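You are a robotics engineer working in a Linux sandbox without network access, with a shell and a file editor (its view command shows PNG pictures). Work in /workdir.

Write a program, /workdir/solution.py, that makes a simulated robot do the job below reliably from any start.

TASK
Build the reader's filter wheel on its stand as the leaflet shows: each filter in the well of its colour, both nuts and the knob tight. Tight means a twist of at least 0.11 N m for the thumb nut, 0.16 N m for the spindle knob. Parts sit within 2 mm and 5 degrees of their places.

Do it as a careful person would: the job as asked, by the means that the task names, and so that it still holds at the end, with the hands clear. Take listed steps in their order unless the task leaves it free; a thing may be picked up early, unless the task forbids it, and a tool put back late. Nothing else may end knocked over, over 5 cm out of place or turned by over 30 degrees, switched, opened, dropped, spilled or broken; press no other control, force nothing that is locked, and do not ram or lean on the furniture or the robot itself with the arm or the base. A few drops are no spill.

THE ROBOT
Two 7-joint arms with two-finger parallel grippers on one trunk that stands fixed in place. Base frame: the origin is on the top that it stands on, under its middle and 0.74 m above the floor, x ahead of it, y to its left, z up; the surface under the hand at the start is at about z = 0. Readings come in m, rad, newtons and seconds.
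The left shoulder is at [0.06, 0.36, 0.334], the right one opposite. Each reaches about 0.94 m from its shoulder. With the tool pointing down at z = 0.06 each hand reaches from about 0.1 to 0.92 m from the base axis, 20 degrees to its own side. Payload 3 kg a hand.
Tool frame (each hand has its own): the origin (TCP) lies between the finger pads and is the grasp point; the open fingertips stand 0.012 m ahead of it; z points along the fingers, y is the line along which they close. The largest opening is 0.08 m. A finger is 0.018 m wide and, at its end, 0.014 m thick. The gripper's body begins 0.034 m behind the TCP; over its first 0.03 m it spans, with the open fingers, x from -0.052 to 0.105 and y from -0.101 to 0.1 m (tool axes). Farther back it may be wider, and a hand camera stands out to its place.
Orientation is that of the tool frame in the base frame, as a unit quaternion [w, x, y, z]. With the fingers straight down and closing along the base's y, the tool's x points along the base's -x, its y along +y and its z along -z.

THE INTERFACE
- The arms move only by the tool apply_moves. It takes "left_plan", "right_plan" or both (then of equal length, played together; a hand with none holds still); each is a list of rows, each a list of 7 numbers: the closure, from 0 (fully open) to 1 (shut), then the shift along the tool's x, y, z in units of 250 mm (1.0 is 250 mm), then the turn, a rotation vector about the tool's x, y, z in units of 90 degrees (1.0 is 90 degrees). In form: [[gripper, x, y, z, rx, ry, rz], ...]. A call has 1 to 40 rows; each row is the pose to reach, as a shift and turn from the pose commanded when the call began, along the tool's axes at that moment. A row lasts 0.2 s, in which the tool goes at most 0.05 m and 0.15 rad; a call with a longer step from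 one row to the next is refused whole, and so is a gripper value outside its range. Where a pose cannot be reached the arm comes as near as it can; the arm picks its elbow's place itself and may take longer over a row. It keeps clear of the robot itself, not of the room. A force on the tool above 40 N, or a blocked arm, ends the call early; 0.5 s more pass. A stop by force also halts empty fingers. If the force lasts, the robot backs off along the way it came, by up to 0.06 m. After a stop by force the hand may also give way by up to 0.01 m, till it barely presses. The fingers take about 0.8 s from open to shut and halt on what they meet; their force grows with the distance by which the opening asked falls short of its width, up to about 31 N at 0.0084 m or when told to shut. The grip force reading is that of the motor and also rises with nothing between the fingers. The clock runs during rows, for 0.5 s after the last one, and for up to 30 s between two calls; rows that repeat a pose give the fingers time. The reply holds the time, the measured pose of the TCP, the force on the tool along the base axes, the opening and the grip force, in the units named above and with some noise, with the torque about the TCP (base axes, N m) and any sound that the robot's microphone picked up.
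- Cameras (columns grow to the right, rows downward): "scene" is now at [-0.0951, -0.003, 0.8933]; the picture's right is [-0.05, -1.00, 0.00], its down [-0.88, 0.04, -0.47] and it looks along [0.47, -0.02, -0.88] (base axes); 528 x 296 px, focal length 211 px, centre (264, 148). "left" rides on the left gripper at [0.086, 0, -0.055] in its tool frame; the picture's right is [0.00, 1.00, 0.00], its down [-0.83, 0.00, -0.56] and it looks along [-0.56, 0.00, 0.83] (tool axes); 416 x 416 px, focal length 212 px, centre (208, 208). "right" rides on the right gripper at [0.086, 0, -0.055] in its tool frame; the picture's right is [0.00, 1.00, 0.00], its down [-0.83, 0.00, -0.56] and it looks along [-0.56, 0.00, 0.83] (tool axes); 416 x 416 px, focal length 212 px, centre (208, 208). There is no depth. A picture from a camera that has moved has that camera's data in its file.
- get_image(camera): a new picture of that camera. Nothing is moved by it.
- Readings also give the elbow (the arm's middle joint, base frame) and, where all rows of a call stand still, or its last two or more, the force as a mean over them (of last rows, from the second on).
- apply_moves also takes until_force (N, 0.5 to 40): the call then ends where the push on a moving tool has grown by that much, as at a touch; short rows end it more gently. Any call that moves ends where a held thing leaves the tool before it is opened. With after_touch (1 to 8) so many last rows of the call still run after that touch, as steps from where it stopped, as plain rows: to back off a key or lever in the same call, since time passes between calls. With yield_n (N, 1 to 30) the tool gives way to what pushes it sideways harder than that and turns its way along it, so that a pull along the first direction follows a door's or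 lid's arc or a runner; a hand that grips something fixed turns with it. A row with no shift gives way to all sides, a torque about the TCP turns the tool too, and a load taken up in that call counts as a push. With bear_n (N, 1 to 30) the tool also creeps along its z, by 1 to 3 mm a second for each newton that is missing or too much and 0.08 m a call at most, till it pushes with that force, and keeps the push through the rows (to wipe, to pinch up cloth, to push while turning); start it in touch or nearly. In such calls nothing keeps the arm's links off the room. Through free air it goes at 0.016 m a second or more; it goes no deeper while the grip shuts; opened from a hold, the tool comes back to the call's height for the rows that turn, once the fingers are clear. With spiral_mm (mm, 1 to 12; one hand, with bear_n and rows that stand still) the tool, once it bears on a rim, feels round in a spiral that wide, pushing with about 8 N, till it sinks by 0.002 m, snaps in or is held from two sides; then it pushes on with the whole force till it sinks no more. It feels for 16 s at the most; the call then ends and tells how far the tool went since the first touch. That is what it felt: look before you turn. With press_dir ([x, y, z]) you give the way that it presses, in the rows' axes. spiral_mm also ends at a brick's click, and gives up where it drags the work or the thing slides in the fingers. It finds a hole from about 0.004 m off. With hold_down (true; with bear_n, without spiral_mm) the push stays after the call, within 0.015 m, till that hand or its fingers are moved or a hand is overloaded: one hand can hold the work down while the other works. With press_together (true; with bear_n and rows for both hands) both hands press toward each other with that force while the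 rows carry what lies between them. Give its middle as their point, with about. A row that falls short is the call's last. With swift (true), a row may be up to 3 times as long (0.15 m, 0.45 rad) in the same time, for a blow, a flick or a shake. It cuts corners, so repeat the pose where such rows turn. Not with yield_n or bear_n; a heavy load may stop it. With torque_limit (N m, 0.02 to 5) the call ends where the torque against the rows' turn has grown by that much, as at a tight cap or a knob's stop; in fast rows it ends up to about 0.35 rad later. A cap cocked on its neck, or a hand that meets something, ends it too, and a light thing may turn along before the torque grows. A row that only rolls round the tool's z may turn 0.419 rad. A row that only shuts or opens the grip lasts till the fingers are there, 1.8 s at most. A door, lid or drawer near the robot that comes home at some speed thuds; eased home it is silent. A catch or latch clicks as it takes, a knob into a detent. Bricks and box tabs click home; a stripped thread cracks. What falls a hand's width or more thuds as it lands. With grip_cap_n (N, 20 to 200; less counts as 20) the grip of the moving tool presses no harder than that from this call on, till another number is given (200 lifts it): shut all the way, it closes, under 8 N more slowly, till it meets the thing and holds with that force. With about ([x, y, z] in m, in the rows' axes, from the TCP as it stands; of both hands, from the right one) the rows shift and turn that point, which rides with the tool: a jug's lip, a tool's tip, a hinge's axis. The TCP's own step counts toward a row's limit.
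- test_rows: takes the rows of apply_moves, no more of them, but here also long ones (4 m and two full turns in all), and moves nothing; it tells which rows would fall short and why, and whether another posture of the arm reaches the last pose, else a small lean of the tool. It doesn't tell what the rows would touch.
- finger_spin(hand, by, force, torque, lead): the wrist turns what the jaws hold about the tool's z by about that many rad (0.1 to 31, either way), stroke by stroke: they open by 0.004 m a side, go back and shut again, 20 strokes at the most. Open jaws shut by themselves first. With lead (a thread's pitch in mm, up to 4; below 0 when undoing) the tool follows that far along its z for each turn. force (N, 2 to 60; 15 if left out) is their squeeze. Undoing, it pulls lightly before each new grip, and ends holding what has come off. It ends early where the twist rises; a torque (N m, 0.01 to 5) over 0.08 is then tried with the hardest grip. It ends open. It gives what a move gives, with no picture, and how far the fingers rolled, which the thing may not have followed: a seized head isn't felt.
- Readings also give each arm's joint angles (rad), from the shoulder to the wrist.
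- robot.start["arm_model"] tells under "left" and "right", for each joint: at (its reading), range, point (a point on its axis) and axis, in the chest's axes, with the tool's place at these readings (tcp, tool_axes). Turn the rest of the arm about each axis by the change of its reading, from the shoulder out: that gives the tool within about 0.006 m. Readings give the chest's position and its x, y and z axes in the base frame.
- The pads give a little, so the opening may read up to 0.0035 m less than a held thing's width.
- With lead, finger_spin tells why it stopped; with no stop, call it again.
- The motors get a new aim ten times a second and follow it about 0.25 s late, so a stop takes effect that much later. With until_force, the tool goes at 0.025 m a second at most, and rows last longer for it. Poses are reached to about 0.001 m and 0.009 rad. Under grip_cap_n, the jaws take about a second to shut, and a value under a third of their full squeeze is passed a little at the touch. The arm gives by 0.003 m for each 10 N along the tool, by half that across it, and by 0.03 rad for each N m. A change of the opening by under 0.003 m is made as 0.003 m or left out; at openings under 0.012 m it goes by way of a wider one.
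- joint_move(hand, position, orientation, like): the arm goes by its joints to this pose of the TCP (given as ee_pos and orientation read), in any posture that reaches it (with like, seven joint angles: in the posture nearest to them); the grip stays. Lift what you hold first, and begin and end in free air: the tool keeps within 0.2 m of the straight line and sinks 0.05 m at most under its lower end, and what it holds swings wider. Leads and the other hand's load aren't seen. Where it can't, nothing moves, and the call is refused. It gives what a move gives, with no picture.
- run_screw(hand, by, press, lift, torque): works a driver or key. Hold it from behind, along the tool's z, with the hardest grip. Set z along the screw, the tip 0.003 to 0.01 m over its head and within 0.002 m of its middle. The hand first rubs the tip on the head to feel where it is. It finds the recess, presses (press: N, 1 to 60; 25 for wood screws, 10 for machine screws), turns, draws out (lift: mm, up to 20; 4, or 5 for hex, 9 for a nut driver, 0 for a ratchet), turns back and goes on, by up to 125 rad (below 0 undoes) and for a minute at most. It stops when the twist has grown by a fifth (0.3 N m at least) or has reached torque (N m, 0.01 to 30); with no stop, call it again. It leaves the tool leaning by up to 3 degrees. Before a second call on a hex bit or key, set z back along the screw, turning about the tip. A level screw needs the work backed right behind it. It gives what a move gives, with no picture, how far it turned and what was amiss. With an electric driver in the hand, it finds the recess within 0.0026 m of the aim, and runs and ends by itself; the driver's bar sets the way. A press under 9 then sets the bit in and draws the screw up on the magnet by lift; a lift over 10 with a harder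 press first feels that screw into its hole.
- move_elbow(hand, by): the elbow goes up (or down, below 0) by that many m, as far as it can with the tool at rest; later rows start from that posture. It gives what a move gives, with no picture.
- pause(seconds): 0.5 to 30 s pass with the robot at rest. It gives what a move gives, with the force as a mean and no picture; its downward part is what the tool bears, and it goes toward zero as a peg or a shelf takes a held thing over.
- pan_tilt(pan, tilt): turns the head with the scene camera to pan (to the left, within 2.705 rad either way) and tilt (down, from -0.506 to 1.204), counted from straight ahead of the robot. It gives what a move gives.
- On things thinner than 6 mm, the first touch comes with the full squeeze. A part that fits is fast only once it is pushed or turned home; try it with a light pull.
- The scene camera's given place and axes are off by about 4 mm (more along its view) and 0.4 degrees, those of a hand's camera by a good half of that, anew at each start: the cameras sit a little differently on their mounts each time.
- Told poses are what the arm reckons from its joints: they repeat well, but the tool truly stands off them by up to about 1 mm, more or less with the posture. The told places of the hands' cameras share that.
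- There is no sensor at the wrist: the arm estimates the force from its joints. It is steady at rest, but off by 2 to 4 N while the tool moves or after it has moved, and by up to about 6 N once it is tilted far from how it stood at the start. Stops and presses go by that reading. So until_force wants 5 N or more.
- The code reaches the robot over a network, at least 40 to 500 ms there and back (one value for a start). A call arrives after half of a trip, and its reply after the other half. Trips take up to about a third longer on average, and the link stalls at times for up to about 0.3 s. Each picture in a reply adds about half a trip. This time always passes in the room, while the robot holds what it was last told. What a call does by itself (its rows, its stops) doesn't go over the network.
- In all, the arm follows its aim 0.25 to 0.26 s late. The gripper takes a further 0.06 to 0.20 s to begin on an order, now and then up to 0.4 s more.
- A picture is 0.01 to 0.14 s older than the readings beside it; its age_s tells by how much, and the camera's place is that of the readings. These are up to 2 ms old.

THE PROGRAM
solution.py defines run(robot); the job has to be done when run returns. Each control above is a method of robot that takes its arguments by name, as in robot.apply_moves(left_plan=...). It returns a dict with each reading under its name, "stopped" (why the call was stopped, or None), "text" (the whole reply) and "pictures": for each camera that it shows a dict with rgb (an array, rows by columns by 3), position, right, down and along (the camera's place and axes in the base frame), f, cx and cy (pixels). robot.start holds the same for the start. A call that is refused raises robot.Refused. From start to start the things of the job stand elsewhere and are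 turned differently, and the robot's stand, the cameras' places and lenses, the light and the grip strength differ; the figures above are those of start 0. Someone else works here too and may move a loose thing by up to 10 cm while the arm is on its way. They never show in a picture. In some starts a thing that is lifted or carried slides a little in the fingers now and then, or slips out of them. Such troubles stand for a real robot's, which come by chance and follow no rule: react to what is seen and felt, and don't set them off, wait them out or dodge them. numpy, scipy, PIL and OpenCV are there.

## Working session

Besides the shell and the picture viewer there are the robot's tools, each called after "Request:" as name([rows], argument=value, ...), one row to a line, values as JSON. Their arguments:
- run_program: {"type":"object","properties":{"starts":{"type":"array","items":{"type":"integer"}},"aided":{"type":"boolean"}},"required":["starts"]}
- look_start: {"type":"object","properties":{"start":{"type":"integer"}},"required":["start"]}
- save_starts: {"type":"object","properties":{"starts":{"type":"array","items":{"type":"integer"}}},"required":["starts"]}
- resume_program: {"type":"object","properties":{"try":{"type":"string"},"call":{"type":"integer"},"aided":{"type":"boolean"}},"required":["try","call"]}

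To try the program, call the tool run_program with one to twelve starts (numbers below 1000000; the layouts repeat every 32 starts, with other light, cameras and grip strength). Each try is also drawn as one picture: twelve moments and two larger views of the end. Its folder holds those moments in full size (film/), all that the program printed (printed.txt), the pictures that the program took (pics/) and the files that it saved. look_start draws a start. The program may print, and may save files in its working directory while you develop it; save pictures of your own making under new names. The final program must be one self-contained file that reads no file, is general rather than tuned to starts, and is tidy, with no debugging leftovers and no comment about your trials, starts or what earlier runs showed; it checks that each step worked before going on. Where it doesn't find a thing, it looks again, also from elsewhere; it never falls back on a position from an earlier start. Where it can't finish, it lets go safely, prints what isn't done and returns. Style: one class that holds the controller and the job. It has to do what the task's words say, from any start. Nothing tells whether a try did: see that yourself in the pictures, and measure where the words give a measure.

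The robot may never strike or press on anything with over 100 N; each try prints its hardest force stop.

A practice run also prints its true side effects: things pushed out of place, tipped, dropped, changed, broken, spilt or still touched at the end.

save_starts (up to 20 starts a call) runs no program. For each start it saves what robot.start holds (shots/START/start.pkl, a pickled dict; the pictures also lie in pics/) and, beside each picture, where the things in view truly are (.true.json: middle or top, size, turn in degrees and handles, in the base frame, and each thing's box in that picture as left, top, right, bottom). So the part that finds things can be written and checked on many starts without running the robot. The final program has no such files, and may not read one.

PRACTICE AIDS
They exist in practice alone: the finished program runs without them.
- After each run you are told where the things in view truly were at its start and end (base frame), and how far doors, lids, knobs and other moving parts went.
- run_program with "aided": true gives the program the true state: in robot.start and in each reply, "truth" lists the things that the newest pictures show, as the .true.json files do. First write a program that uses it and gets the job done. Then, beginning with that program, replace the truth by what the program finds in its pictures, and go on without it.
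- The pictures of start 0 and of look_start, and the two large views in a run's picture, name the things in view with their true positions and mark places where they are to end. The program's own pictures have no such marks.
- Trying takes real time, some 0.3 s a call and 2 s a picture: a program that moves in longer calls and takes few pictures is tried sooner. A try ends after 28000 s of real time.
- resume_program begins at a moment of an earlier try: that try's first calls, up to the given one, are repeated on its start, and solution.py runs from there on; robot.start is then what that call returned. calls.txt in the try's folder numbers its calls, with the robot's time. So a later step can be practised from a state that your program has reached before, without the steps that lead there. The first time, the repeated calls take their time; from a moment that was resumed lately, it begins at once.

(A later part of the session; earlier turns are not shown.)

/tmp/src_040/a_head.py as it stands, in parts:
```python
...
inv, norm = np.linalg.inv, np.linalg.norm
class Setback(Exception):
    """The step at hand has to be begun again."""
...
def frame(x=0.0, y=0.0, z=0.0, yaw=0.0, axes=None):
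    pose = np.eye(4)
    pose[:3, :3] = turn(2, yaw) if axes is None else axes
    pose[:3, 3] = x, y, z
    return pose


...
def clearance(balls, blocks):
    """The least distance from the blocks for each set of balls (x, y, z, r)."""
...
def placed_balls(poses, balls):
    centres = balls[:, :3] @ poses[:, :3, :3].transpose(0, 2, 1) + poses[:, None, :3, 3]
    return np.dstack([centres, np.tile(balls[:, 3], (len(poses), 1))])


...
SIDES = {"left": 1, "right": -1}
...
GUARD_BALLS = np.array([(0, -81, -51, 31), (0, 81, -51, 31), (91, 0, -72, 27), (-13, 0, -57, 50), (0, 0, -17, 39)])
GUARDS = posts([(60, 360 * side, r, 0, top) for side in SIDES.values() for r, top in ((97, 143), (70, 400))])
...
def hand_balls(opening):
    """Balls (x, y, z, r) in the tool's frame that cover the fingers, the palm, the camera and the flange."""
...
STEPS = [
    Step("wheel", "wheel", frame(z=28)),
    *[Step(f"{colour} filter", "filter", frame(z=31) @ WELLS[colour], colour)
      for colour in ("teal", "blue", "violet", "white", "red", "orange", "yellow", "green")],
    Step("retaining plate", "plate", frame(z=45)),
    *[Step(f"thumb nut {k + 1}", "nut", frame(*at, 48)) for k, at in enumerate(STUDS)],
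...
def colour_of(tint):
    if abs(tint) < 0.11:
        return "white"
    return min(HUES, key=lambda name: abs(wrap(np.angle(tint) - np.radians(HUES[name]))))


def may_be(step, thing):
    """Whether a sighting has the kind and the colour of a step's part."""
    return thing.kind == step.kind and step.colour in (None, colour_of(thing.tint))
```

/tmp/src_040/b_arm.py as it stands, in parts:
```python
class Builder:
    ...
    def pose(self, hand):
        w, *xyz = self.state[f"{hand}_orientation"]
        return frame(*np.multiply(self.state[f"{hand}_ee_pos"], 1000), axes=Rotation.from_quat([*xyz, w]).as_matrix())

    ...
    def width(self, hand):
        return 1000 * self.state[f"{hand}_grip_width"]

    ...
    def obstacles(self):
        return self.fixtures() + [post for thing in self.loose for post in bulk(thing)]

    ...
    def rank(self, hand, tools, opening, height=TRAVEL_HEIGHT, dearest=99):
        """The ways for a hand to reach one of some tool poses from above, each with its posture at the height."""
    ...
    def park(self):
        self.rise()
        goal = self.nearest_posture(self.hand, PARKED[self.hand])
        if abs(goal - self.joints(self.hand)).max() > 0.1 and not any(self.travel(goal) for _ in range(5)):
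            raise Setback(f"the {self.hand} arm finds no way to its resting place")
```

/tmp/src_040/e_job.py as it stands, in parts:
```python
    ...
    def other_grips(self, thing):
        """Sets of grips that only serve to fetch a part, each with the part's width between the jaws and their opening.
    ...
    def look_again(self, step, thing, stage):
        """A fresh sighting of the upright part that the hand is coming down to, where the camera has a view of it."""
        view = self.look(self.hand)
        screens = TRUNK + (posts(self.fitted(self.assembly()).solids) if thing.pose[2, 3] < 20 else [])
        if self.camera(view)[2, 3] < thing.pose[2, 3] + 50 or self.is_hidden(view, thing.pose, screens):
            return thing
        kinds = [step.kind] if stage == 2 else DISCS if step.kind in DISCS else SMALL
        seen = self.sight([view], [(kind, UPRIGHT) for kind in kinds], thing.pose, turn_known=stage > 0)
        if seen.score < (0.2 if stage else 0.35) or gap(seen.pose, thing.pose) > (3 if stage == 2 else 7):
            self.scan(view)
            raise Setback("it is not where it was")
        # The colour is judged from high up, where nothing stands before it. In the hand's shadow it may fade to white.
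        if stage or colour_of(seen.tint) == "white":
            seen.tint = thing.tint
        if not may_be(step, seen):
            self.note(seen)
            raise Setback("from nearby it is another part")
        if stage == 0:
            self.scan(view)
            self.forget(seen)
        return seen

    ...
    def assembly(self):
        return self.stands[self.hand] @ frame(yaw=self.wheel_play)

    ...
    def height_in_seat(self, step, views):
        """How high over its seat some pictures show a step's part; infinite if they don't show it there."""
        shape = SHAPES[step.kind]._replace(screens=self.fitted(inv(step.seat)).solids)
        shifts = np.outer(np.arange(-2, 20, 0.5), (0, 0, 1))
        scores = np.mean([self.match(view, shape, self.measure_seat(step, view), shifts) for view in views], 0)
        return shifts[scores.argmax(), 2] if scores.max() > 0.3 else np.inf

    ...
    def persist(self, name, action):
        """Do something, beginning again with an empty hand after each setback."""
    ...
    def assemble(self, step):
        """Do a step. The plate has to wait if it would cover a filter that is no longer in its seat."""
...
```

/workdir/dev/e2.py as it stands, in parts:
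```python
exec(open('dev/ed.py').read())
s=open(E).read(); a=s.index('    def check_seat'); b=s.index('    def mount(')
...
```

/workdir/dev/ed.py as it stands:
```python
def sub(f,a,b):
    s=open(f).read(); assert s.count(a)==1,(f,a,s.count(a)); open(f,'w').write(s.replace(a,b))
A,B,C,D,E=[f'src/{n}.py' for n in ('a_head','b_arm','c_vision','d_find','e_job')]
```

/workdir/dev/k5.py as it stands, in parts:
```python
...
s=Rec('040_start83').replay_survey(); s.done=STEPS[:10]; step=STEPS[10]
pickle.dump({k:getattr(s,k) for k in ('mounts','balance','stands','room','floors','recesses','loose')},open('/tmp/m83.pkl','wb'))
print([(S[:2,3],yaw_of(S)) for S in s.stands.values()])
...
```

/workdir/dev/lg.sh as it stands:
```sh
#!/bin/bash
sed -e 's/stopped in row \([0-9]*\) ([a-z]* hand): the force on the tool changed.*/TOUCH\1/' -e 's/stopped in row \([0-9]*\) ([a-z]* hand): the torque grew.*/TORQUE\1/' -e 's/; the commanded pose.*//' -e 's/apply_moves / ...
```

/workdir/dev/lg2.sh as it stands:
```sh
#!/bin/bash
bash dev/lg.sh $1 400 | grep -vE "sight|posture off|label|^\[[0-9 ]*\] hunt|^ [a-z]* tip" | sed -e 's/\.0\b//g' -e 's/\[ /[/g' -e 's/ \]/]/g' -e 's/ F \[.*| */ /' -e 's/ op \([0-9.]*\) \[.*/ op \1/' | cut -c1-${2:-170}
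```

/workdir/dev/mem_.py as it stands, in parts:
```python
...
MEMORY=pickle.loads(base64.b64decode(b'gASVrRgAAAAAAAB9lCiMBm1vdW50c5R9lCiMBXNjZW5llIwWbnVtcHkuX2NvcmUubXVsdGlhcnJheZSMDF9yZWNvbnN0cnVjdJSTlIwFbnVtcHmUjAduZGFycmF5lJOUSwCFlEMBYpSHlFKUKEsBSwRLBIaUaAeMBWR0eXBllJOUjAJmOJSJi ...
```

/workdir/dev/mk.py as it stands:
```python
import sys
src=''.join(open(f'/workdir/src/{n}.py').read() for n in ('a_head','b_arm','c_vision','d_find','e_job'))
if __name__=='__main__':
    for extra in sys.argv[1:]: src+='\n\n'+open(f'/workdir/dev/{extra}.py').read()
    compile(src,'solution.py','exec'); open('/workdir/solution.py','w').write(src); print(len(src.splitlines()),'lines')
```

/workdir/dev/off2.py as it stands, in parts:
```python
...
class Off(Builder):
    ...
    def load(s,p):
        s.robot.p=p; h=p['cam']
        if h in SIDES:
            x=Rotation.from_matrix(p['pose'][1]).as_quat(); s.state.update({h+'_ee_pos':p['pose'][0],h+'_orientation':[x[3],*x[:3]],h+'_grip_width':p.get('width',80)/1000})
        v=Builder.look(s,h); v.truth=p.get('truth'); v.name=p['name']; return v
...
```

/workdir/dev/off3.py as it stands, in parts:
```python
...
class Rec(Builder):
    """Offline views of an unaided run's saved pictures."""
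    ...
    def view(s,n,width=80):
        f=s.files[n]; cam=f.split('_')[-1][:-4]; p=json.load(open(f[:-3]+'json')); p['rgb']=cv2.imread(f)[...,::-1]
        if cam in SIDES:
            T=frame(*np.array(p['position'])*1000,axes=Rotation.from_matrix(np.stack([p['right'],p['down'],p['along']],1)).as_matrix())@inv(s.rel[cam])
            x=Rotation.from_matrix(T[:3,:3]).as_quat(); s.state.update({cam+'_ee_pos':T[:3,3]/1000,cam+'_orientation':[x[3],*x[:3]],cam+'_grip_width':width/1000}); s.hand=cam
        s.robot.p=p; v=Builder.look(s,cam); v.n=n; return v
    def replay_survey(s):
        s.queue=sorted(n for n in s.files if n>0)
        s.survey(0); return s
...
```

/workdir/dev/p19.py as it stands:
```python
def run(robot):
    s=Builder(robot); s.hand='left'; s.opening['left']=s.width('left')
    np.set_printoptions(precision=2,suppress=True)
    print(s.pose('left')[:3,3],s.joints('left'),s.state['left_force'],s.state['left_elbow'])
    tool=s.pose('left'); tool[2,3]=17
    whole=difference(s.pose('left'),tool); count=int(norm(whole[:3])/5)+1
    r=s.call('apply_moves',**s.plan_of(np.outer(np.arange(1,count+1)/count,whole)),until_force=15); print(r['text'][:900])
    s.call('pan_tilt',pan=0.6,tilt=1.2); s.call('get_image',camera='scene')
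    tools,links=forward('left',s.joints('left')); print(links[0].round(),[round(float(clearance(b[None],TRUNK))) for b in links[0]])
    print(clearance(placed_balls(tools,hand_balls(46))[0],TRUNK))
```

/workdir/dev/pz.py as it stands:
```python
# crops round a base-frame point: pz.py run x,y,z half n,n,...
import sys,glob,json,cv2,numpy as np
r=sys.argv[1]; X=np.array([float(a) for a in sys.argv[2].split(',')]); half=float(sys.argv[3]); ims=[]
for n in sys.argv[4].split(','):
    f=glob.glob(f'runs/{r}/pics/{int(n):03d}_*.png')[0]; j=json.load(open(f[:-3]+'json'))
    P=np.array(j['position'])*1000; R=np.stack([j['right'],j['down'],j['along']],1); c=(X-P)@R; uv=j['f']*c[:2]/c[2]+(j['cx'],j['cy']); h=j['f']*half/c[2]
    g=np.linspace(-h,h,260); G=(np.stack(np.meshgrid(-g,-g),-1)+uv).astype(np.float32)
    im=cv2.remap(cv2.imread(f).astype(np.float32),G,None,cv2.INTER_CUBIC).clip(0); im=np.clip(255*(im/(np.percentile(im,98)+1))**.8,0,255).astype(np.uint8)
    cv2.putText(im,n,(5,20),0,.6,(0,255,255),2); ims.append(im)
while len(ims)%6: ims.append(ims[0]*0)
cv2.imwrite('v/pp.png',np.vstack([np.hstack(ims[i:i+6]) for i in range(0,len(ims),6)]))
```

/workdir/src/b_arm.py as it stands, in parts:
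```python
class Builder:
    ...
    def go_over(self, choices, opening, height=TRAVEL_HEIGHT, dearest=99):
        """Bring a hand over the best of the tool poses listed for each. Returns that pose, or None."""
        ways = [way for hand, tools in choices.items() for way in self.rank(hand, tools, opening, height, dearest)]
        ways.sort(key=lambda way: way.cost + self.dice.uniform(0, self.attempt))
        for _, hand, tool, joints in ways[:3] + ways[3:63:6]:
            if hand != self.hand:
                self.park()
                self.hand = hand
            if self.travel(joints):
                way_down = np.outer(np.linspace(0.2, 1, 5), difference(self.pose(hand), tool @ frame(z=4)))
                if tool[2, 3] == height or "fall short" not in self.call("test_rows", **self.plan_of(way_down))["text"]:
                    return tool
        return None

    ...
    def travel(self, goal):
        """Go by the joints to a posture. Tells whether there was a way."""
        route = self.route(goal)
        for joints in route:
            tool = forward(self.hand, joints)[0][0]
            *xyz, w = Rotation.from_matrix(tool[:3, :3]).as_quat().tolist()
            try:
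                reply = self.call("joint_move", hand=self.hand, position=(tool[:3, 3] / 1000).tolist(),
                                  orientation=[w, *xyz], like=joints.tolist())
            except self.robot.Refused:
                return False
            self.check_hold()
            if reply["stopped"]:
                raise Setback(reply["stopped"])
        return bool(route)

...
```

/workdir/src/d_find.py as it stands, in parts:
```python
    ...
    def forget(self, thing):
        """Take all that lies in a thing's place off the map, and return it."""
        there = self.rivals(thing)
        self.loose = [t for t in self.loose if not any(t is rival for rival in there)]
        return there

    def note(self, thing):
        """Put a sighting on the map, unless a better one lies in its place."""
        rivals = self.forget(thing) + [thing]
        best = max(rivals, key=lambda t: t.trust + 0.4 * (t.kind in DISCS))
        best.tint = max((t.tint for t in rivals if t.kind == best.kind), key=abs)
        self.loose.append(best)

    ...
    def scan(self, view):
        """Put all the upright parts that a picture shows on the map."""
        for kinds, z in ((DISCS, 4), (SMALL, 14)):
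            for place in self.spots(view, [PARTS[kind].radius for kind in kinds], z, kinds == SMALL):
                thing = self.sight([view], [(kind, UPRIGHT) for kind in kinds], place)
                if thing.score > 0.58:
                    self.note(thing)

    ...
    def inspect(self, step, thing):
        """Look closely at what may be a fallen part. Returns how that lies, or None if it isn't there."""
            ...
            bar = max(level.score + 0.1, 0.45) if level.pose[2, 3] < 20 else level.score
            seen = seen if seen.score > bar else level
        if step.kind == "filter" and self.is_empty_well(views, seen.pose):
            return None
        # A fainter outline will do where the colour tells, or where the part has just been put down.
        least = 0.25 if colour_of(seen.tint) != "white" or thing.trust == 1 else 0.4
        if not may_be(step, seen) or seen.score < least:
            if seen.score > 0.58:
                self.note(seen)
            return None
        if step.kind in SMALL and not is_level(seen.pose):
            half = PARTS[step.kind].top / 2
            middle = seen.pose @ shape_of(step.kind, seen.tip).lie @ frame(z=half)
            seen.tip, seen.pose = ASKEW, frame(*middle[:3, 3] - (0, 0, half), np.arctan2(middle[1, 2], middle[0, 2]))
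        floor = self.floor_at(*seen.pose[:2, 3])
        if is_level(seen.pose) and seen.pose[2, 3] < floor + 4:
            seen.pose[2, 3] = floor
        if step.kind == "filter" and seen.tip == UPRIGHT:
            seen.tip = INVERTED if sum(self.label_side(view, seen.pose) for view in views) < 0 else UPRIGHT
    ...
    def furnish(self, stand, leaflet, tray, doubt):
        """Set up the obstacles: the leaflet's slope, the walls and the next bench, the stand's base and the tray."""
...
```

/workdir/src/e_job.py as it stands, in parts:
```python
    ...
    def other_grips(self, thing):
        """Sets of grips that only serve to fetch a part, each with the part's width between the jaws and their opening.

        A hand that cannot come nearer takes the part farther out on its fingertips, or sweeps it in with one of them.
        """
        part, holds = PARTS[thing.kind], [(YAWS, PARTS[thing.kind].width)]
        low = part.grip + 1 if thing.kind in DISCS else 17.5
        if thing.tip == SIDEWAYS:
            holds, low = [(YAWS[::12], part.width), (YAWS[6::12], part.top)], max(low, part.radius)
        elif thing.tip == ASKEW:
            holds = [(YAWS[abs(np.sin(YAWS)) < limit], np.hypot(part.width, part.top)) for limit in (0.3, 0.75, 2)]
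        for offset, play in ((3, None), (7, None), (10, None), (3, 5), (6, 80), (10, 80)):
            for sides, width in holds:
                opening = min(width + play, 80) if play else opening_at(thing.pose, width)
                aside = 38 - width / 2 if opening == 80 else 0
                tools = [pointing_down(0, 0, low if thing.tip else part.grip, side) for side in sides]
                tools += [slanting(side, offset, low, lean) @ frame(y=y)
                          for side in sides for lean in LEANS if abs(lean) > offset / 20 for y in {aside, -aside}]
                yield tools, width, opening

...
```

```bash
cd /workdir; cat > /tmp/e.py <<'EOF'
exec(open('dev/ed.py').read())
sub(E,'''        shifts = np.outer(np.arange(-2, 20, 0.5), (0, 0, 1))
''','''        aside = 3 if len(views) > 1 else 0   # the wheel may have turned within its play
        shifts = np.mgrid[-aside:aside + 0.1:0.75, -aside:aside + 0.1:0.75, -2:20:0.5].reshape(3, -1).T
''')
sub(E,'''            self.scan(view)
            self.fallen.add((step.kind, step.colour))
            raise Setback("it is not in its place")
''','''            self.scan(view)
            thing.pose, thing.trust = seat, 0.9   # the search for it begins where it was left
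            self.note(thing)
            self.fallen.add((step.kind, step.colour))
            raise Setback("it is not in its place")
''')
EOF
cp src/e_job.py /tmp/e_old.py
cat > dev/k6.py <<'EOF'
exec(open('dev/off3.py').read())
s=Rec('040_start83'); s.__dict__.update(pickle.load(open('/tmp/m83.pkl','rb'))); s.done=STEPS[:10]; step=STEPS[10]
V=[s.view(n,w) for n,w in ((318,24.5),(322,60),(327,60),(332,60),(338,60))]
for play in (-.02,0,0.02,0.025,0.03,0.04):
    s.wheel_play=play; t0=time.time(); print(play,s.height_in_seat(step,V[:1]),s.height_in_seat(step,V[1:]),s.height_in_seat(step,V[1:3]),round(time.time()-t0,1))
s.wheel_play=.025; v=s.view(289,20); print('empty stud',s.height_in_seat(STEPS[11],V[1:]))
s.look_round=lambda *a:V[1:]; t=s.inspect(step,SimpleNamespace(kind='nut',tip=0,pose=s.assembly()@step.seat,trust=.9)); print(t and (t.tip,t.pose[:3,3],t.score))
EOF
cat > dev/k7.py <<'EOF'
exec(open('dev/off2.py').read())
s=Off(); s.furnish(frame(330,145,0,np.pi),frame(575,168),frame(305,-80),5); s.stands={'left':frame(330,145,0,np.pi)}
s.loose=[SimpleNamespace(kind=k,tip=0,pose=frame(x,y)) for k,x,y in (('filter',243,-235),('nut',113,-149),('pulley',311,-216))]
for x,y in ((134,-291),(137,-288),(140,-285),(143,-282)):
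    thing=SimpleNamespace(kind='filter',tip=0,pose=frame(x,y)); out=[]
    for tools,w,op in s.other_grips(thing):
        T=[thing.pose@t for t in tools]
        g=clearance(placed_balls(np.array(T),GUARD_BALLS),GUARDS); b=clearance(placed_balls(np.array(T),hand_balls(op)),s.obstacles())
        out.append((op,int(((g>-3.3)&(b>.7)).sum()),round(float(np.minimum(g+4,b).max()),1),[len(s.rank(h,T,op)) for h in SIDES]))
    print(x,y,round(float(np.hypot(x-60,y+360))),out,flush=True)
EOF
python3 dev/k7.py > /tmp/k7.txt & python3 dev/k6.py; python3 /tmp/e.py; echo new; python3 dev/k6.py; wait; cat /tmp/k7.txt; python3 dev/pl.py 040_start57 130 260
```

```text
-0.02 0.5 0.5 0.5 0.7
0 1.0 0.5 0.5 0.7
0.02 1.5 1.0 -0.5 0.7
0.025 1.5 1.0 -0.5 0.7
0.03 2.0 inf inf 0.7
0.04 2.5 inf inf 0.7
empty stud inf
(0, array([327.31, -18.32,  48.53]), np.float64(0.6763382748833695))
new
-0.02 0.5 0.5 0.5 0.9
0 1.0 0.5 0.5 0.9
0.02 1.5 0.5 0.5 0.6
0.025 1.5 0.5 0.5 0.6
0.03 2.0 0.5 0.5 0.6
0.04 2.5 0.5 0.5 0.7
empty stud inf
(0, array([327.31, -18.32,  48.53]), np.float64(0.6763382748833695))
134 -291 101 [(39, 0, -14.0, [0, 0]), (39, 0, -10.0, [0, 0]), (39, 0, -7.0, [0, 0]), (30, 0, -14.0, [0, 0]), (80, 0, -0.0, [0, 0]), (80, 3, 3.2, [2, 8])]
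137 -288 105 [(39, 0, -9.8, [0, 0]), (39, 0, -5.8, [0, 0]), (39, 0, -2.8, [0, 0]), (30, 0, -9.8, [0, 0]), (80, 4, 4.2, [4, 11]), (80, 6, 7.4, [6, 17])]
140 -285 110 [(39, 0, -5.5, [0, 0]), (39, 0, -1.5, [0, 0]), (39, 2, 1.5, [4, 6]), (30, 0, -5.5, [0, 0]), (80, 8, 8.4, [10, 18]), (80, 13, 11.6, [23, 23])]
143 -282 114 [(39, 0, -1.3, [0, 0]), (39, 3, 2.7, [6, 9]), (39, 5, 5.7, [8, 15]), (30, 0, -1.3, [0, 0]), (80, 13, 12.6, [24, 23]), (80, 17, 10.5, [35, 25])]
132_r 258 122 118 | 138_r 259 124 185 | 143_l 226 -124 147 | 145_l 198 -151 58 | 148_l 213 -135 274 | 161_l 178 -221 274 | 165_l 223 -54 274 | 178_l 178 -221 275 | 181_l 220 -56 274 | 194_l 176 -221 274 | 197_l 221 -55 274 | 211_l 177 -221 274 | 214_l 221 -55 275 | 216_l 221 -55 275 | 218_l 222 -55 275 | 230_l 177 -222 274 | 234_l 221 -57 274 | 236_l 221 -57 274 | 247_l 178 -221 274 | 249_l 222 -55 275 | 
```

```bash
cd /workdir; sed -n 122,200p runs/040_start57/calls.txt | tr '\n' ';' | sed 's/apply_moves/am/g; s/get_image/IMG/g; s/joint_move/jm/g; s/test_rows/t/g; s/ s / /g'; echo; cat > dev/k8.py <<'EOF'
exec(open('dev/off3.py').read())
s=Rec('040_start57').replay_survey(); s.done=STEPS[:4]
s.loose=[t for t in s.loose if t.kind!='wheel' and not any(may_be(st,t) for st in STEPS[1:4])]
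pickle.dump({k:getattr(s,k) for k in ('mounts','balance','stands','room','floors','recesses','loose')},open('/tmp/m57.pkl','wb'))
def show(): print([(t.kind,colour_of(t.tint),t.pose[:2,3].round(1).tolist(),round(float(t.trust),2)) for t in s.loose])
show(); th=[t for t in s.loose if may_be(STEPS[4],t)][0]; s.forget(th)
for st,n in enumerate((143,145)):
    s.queue=[n]; s.hand='left'
    try: th=s.look_again(STEPS[4],th,st); print(n,th.kind,th.pose[:2,3],th.score)
    except Setback as e: print(n,e)
    show()
for n in (148,161,165): s.scan(s.view(n)); print(n,[(t.kind,t.pose[:2,3].round(1).tolist(),round(float(t.trust),2)) for t in s.loose if norm(t.pose[:2,3]-(130,-270))<70])
EOF
python3 dev/k8.py; python3 dev/pz.py 040_start57 127,-260,7 70 143,145,148,161,165,178
```

```text
122 206.3 am;123 208.4 jm;124 208.6 IMG;125 218.3 jm;126 220.4 jm;127 220.6 t;128 222.7 jm;129 222.9 t;130 224.3 jm;131 227.7 jm;132 227.9 t;133 231.2 jm;134 236.6 jm;135 236.8 IMG;136 242.6 jm;137 245.3 jm;138 245.5 IMG;139 256.2 jm;140 258.3 jm;141 258.5 t;142 260.8 jm;143 261.0 t;144 263.3 jm;145 265.4 jm;146 265.6 t;147 268.5 jm;148 273.9 jm;149 274.0 IMG;150 280.5 jm;151 282.6 jm;152 282.8 IMG;153 293.2 jm;154 295.5 jm;155 295.6 t;156 297.6 jm;157 297.8 t;158 299.4 jm;159 302.1 jm;160 302.3 t;161 305.7 jm;162 311.0 jm;163 311.2 IMG;164 318.2 jm;165 319.4 jm;166 319.6 IMG;167 329.9 jm;168 332.0 jm;169 332.2 t;170 334.5 jm;171 334.7 t;172 337.3 jm;173 339.0 jm;174 339.2 t;175 342.1 jm;176 344.9 jm;177 348.1 jm;178 348.3 IMG;179 353.4 jm;180 355.2 jm;181 355.4 IMG;182 360.5 jm;183 360.7 IMG;184 366.0 jm;185 366.1 IMG;186 373.8 jm;187 375.8 jm;188 376.0 t;189 378.3 jm;190 378.5 t;191 380.9 jm;192 382.8 jm;193 383.0 t;194 385.9 jm;195 391.3 jm;196 391.5 IMG;197 397.4 jm;198 399.2 jm;199 399.4 IMG;200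 405.1 jm;
[('nut', 'yellow', [113.2, -149.7], 0.44), ('filter', 'white', [120.1, -230.0], 0.44), ('filter', 'yellow', [243.4, -235.8], 0.57), ('pulley', 'white', [311.7, -215.8], 0.62), ('knob', 'white', [591.1, -204.6], 0.29), ('filter', 'red', [417.3, -171.4], 0.58), ('filter', 'green', [131.7, 37.9], 0.62), ('filter', 'orange', [189.0, 35.7], 0.67), ('plate', 'white', [411.0, 603.4], 0.53), ('nut', 'yellow', [470.6, 141.9], 0.6)]
143 filter [ 118.91 -229.85] 0.7930699316250195
[('pulley', 'white', [311.7, -215.8], 0.62), ('knob', 'white', [591.1, -204.6], 0.29), ('filter', 'red', [417.3, -171.4], 0.58), ('filter', 'green', [131.7, 37.9], 0.62), ('filter', 'orange', [189.0, 35.7], 0.67), ('plate', 'white', [411.0, 603.4], 0.53), ('nut', 'yellow', [470.6, 141.9], 0.6), ('nut', 'yellow', [112.5, -149.6], 0.68), ('filter', 'yellow', [242.1, -236.4], 0.76)]
145 from nearby it is another part
[('pulley', 'white', [311.7, -215.8], 0.62), ('knob', 'white', [591.1, -204.6], 0.29), ('filter', 'red', [417.3, -171.4], 0.58), ('filter', 'green', [131.7, 37.9], 0.62), ('filter', 'orange', [189.0, 35.7], 0.67), ('plate', 'white', [411.0, 603.4], 0.53), ('nut', 'yellow', [470.6, 141.9], 0.6), ('nut', 'yellow', [112.5, -149.6], 0.68), ('filter', 'yellow', [242.1, -236.4], 0.76), ('knob', 'white', [121.2, -236.5], 0.08)]
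148 [('knob', [121.2, -236.5], 0.08), ('filter', [132.9, -292.8], 0.54)]
161 [('knob', [121.2, -236.5], 0.08), ('filter', [132.9, -292.8], 0.54)]
165 [('knob', [121.2, -236.5], 0.08), ('filter', [132.9, -292.8], 0.54)]
```

```bash
cd /workdir; cat > /tmp/e.py <<'EOF'
exec(open('dev/ed.py').read())
sub(E,'''(3, 5), (6, 80), (10, 80)):''','''(3, 5), (6, 80), (10, 80), (13, 80), (16, 80)):''')
sub(E,'''            self.note(seen)
            raise Setback("from nearby it is another part")
''','''            if seen.score > 0.4:
                self.note(seen)
            raise Setback("from nearby it is another part")
''')
EOF
python3 /tmp/e.py; awk 'length>120' src/*.py; python3 - <<'EOF'
import base64
open('/workdir/dev/mem_.py','w').write(f'import base64\nMEMORY=pickle.loads(base64.b64decode({base64.b64encode(open("/tmp/m57.pkl","rb").read())!r}))\n')
EOF
cat > dev/p23.py <<'EOF'
class Resumed(Debug):
    CAP=520
    def build(s):
        s.__dict__.update(MEMORY); s.opening={h:s.width(h) for h in SIDES}; s.hand='left'
        s.done=STEPS[:4]; s.loose=[t for t in s.loose if not may_be(STEPS[4],t)]
        s.persist('white',lambda:s.assemble(STEPS[4])); s.say('DONE'); s.park()
def run(robot):
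    Resumed(robot).build()
EOF
python3 dev/mk.py dbg mem_ p23
```

```text
1535 lines
```

Request:
resume_program(try="040_start57", call=122)

```text
start 57: the program crashed; ended at 522 s after 178 calls; force stops 0; side effects: fw white is still touched; picture: runs/042_start57/film.png
truly, at the start (base frame, m): filter wheel middle [0.396, 0.351, 0.017], turned 112.0 degrees; optical filter middle [0.12, -0.229, 0.007], turned -29.0 degrees; optical filter middle [0.509, -0.099, 0.007], turned 78.0 degrees; optical filter middle [0.243, -0.235, 0.007], turned 104.0 degrees; optical filter middle [0.416, -0.171, 0.007], turned -24.0 degrees; retaining plate middle [0.41, 0.603, 0.008], turned 133.0 degrees; drive pulley middle [0.311, -0.216, 0.007], turned 99.0 degrees; thumb nut middle [0.47, 0.142, 0.007], turned 174.0 degrees; spindle knob middle [0.59, -0.204, 0.01], turned 173.0 degrees; leaflet middle [0.622, 0.168, 0.133], turned -88.0 degrees; filter holder middle [0.305, -0.08, 0.004], turned -90.0 degrees
truly, at the end (base frame, m): filter wheel middle [0.33, 0.145, 0.045], turned -89.0 degrees; optical filter middle [0.282, 0.164, 0.038], turned -3.0 degrees; optical filter middle [0.309, 0.193, 0.038], turned 137.0 degrees; optical filter middle [0.349, 0.194, 0.038], turned -146.0 degrees; optical filter middle [0.378, 0.167, 0.038], turned 145.0 degrees; optical filter middle [0.131, 0.038, 0.007], turned -18.0 degrees; optical filter middle [0.243, -0.235, 0.007], turned 104.0 degrees; optical filter middle [0.188, 0.036, 0.007], turned 14.0 degrees; optical filter middle [0.416, -0.171, 0.007], turned -24.0 degrees; retaining plate middle [0.41, 0.603, 0.008], turned 133.0 degrees; drive pulley middle [0.311, -0.216, 0.007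], turned 99.0 degrees; thumb nut middle [0.113, -0.149, 0.007], turned 52.0 degrees; filter holder middle [0.305, -0.08, 0.004], turned -90.0 degrees; leaflet middle [0.622, 0.168, 0.133], turned -88.0 degrees
7]     sight filter 0 white 0.03/61 [211.55 -28.97] yaw 29.6 score 0.85 tcp [209.7 -30.1 130.2]
[168 510]     sight filter 0 white 0.05/56 [211.66 -28.79] yaw 29.6 score 0.79 tcp [211.5 -29.7  43.1]
[169 512]      apply_moves {'until_force': 15} [211.3 -27.7  19.7] F [0.5, -2.6, 2.3] T -0.04 w 0.0395  |  
[170 512]     sight filter 0 white 0.05/54 [211.67 -28.63] yaw 29.6 score 0.77 tcp [211.3 -27.7  19.7]
[176 519]     grasp [-0.12  0.   19.7 ] w 23.400000000000002 moved [-0.12  0.08 -0.17]
[176 519]     assembly [-0.4  -0.36  1.38]
[177 520]     insert [282.52 163.74  50.54] now [ -0.19   0.06 -12.16   5.97   0.56   3.64]
[178 522]      apply_moves {'until_force': 15} [282.3 163.6  50.9] F [-0.9, 2.1, 3.2] T 0.2 w 0.0234  |  
[178 522] TIME CAP
Traceback (most recent call last):
  File "solution.py", line 1535, in run
    Resumed(robot).build()
    ~~~~~~~~~~~~~~~~~~~~^^
  File "solution.py", line 1533, in build
    s.persist('white',lambda:s.assemble(STEPS[4])); s.say('DONE'); s.park()
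    ~~~~~~~~~^^^^^^^^^^^^^^^^^^^^^^^^^^^^^^^^^^^^^
  File "solution.py", line 1403, in persist
    return action()
  File "solution.py", line 1533, in <lambda>
    s.persist('white',lambda:s.assemble(STEPS[4])); s.say('DONE'); s.park()
                             ~~~~~~~~~~^^^^^^^^^^
  File "solution.py", line 1478, in assemble
    s.tag=step.name; s.say('==',step.name); return super().assemble(step)
                                                   ~~~~~~~~~~~~~~~~^^^^^^
  File "solution.py", line 1424, in assemble
    self.mount(step)
    ~~~~~~~~~~^^^^^^
  File "solution.py", line 1385, in mount
    thing = self.release()
  File "solution.py", line 1200, in release
    self.grip(opening_at(pose, held.width))
    ~~~~~~~~~^^^^^^^^^^^^^^^^^^^^^^^^^^^^^^
  File "solution.py", line 433, in grip
    self.play(np.zeros((2, 6)))
    ~~~~~~~~~^^^^^^^^^^^^^^^^^^
  File "solution.py", line 408, in play
    return self.call("apply_moves", **self.plan_of(changes, openings), **options)["stopped"]
           ~~~~~~~~~^^^^^^^^^^^^^^^^^^^^^^^^^^^^^^^^^^^^^^^^^^^^^^^^^^^^^^^^^^^^^
  File "solution.py", line 1458, in call
    if s.state['t']>s.CAP: s.say('TIME CAP'); raise KeyError('cap')
                                              ^^^^^^^^^^^^^^^^^^^^^
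KeyError: 'cap'
```

```bash
cd /workdir; bash dev/lg2.sh 042_start57 150 | cut -c1-150 | head -50; python3 dev/mk.py; md5sum solution.py; cp solution.py /tmp/final_043.py; diff /tmp/final_040.py solution.py
```

```text
1446 lines
25e316788096c43081513bee900dabf3  solution.py
1097c1097
<         for offset, play in ((3, None), (7, None), (10, None), (3, 5), (6, 80), (10, 80)):
---
>         for offset, play in ((3, None), (7, None), (10, None), (3, 5), (6, 80), (10, 80), (13, 80), (16, 80)):
1134c1134,1135
<             self.note(seen)
---
>             if seen.score > 0.4:
>                 self.note(seen)
1326c1327,1328
<         shifts = np.outer(np.arange(-2, 20, 0.5), (0, 0, 1))
---
>         aside = 3 if len(views) > 1 else 0   # the wheel may have turned within its play
>         shifts = np.mgrid[-aside:aside + 0.1:0.75, -aside:aside + 0.1:0.75, -2:20:0.5].reshape(3, -1).T
1341a1344,1345
>             thing.pose, thing.trust = seat, 0.9   # the search for it begins where it was left
>             self.note(thing)
sed: can't read runs/042_start57/log.txt: No such file or directory
```

```bash
cd /workdir; grep -v "sight\|posture" runs/042_start57/printed.txt | sed -e 's/ F \[.*| */ /' | cut -c1-175 | head -48
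```

```text
[0 206] == white filter
[21 247]   reach right [ 145.93 -267.07   17.5 ] yaw 0.00 lean 0.95 tip 0 False w 25 op 80 [ 1.11  0.25 -0.86  2.53  0.33  1.43 -0.05]
[25 252]      apply_moves {'until_force': 15} [ 171.1 -265.6   34.5] 
white: the fingers met something; trying again.
[27 254] == white filter
[44 286]   reach right [ 140.58 -262.91   17.5 ] yaw 0.26 lean 0.95 tip 0 False w 25 op 80 [ 1.01  0.22 -0.56  2.5   0.23  1.42 -0.01]
[48 293]      apply_moves {'until_force': 15} [ 141.  -262.9   18.2] 
white: the fingers did not get it; trying again.
[52 299] == white filter
[56 306]     hunt [ 291.6 -222.3] 5.4s 
         filter tip0 white [342.   76.5  36. ] yaw -0 slant 0 score 0.56 TRUE [] 
         filter tip0 white [373.7 103.2  36. ] yaw 0 slant 0 score 0.47 TRUE [] 
         filter tip0 white [326.6  70.6   8. ] yaw -0 slant 0 score 0.55 TRUE []
[56 306]    inspect filter tip0 white [342.   76.5  36. ] yaw -0 slant 0 score 0.56 TRUE []
[78 348]    -> None
[78 348]    inspect filter tip0 white [326.6  70.6   8. ] yaw -0 slant 0 score 0.55 TRUE []
[100 383]    -> None
[100 383]    inspect filter tip0 white [373.7 103.2  36. ] yaw 0 slant 0 score 0.47 TRUE []
[122 415]    -> None
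[124 423]     hunt [ 291.2 -223.5] 3.7s 
         filter tip0 white [ 283.5 -148.7    4. ] yaw 0 slant 0 score 0.48 TRUE [] 
         filter tip0 white [ 331.6 -148.7    4. ] yaw 0 slant 0 score 0.46 TRUE [] 
         filter tip0 white [ 330.8 -105.2    4. ] yaw -0 slant 0 score 0.47 TRUE []
[124 423]    inspect filter tip0 white [ 115.  -268.8    0. ] yaw -0 slant 0 score 0.79 TRUE []
[124 423]    -> filter tip0 white [ 115.  -268.8    0. ] yaw -0 slant 0 score 0.79 TRUE []
[126 437]   reach left [ 107.49 -243.67   17.5 ] yaw 0.52 lean 0.95 tip 0 False w 25 op 80 [ 1.09  0.45 -0.09  2.1   1.19  1.12  0.65]
[130 443]      apply_moves {'until_force': 15} [ 106.2 -244.4   17.2] 
white: it has to be taken again with an upright hand; trying again.
[137 459]      apply_moves {'until_force': 15} [213.3 -24.8  16.6] 
[139 463] == white filter
[139 463]    inspect filter tip0 white [210.1 -30.    0. ] yaw 30 slant 0 score 9.00 TRUE []
[162 495]       label -0.06
[162 495]       label 2.98
[162 495]       label 0.01
[162 495]       label -0.02
[162 495]    -> filter tip0 white [209.6 -30.2   0. ] yaw 30 slant 0 score 0.74 TRUE []
[165 507]   reach right [209.64 -30.18  19.5 ] yaw 0.25 lean -0.00 tip 0 True w 25 op 39 [ 1.1  -0.11  0.05  2.85  0.01  0.41  0.89]
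[169 512]      apply_moves {'until_force': 15} [211.3 -27.7  19.7] 
[176 519]     grasp [-0.12  0.   19.7 ] w 23.400000000000002 moved [-0.12  0.08 -0.17]
[176 519]     assembly [-0.4  -0.36  1.38]
[177 520]     insert [282.52 163.74  50.54] now [ -0.19   0.06 -12.16   5.97   0.56   3.64]
[178 522]      apply_moves {'until_force': 15} [282.3 163.6  50.9] 
[178 522] TIME CAP
Traceback (most recent call last):
```

```bash
cd /workdir; for d in runs/040_start*; do echo $d $(stat -c %y $d/solution.py | cut -c12-19) $(stat -c %y $d/pics/000_scene.png | cut -c12-19) $(stat -c %y $d/pics/$(ls -t $d/pics | head -1) | cut -c12-19) $(stat -c %y $d/film.png | cut -c12-19); done; uptime; ps aux --sort=-%cpu | head -4 | cut -c1-150; python3 dev/fin2.py 040 >/dev/null 2>&1
```

```text
runs/040_start55 20:26:13 00:00:00 00:00:00 00:00:00
runs/040_start57 20:26:14 00:00:00 00:00:00 00:00:00
runs/040_start58 20:26:38 00:00:00 00:00:00 00:00:00
runs/040_start59 20:26:36 00:00:00 00:00:00 00:00:00
runs/040_start60 20:25:49 00:00:00 00:00:00 00:00:00
runs/040_start61 20:26:35 00:00:00 00:00:00 00:00:00
runs/040_start62 20:26:35 00:00:00 00:00:00 00:00:00
runs/040_start63 20:26:11 00:00:00 00:00:00 00:00:00
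runs/040_start81 20:25:46 00:00:00 00:00:00 00:00:00
runs/040_start82 20:25:49 00:00:00 00:00:00 00:00:00
runs/040_start83 20:25:49 00:00:00 00:00:00 00:00:00
runs/040_start84 20:26:13 00:00:00 00:00:00 00:00:00
 22:53:18 up 21:46,  0 users,  load average: 0.14, 0.17, 0.13
USER       PID %CPU %MEM    VSZ   RSS TTY      STAT START   TIME COMMAND
agent    13554  3.5  0.0   5936  3188 ?        S    22:53   0:00 bash /dev/fd/3
root     11267  0.5  0.0      0     0 ?        I    17:23   1:51 [kdamond.0]
```

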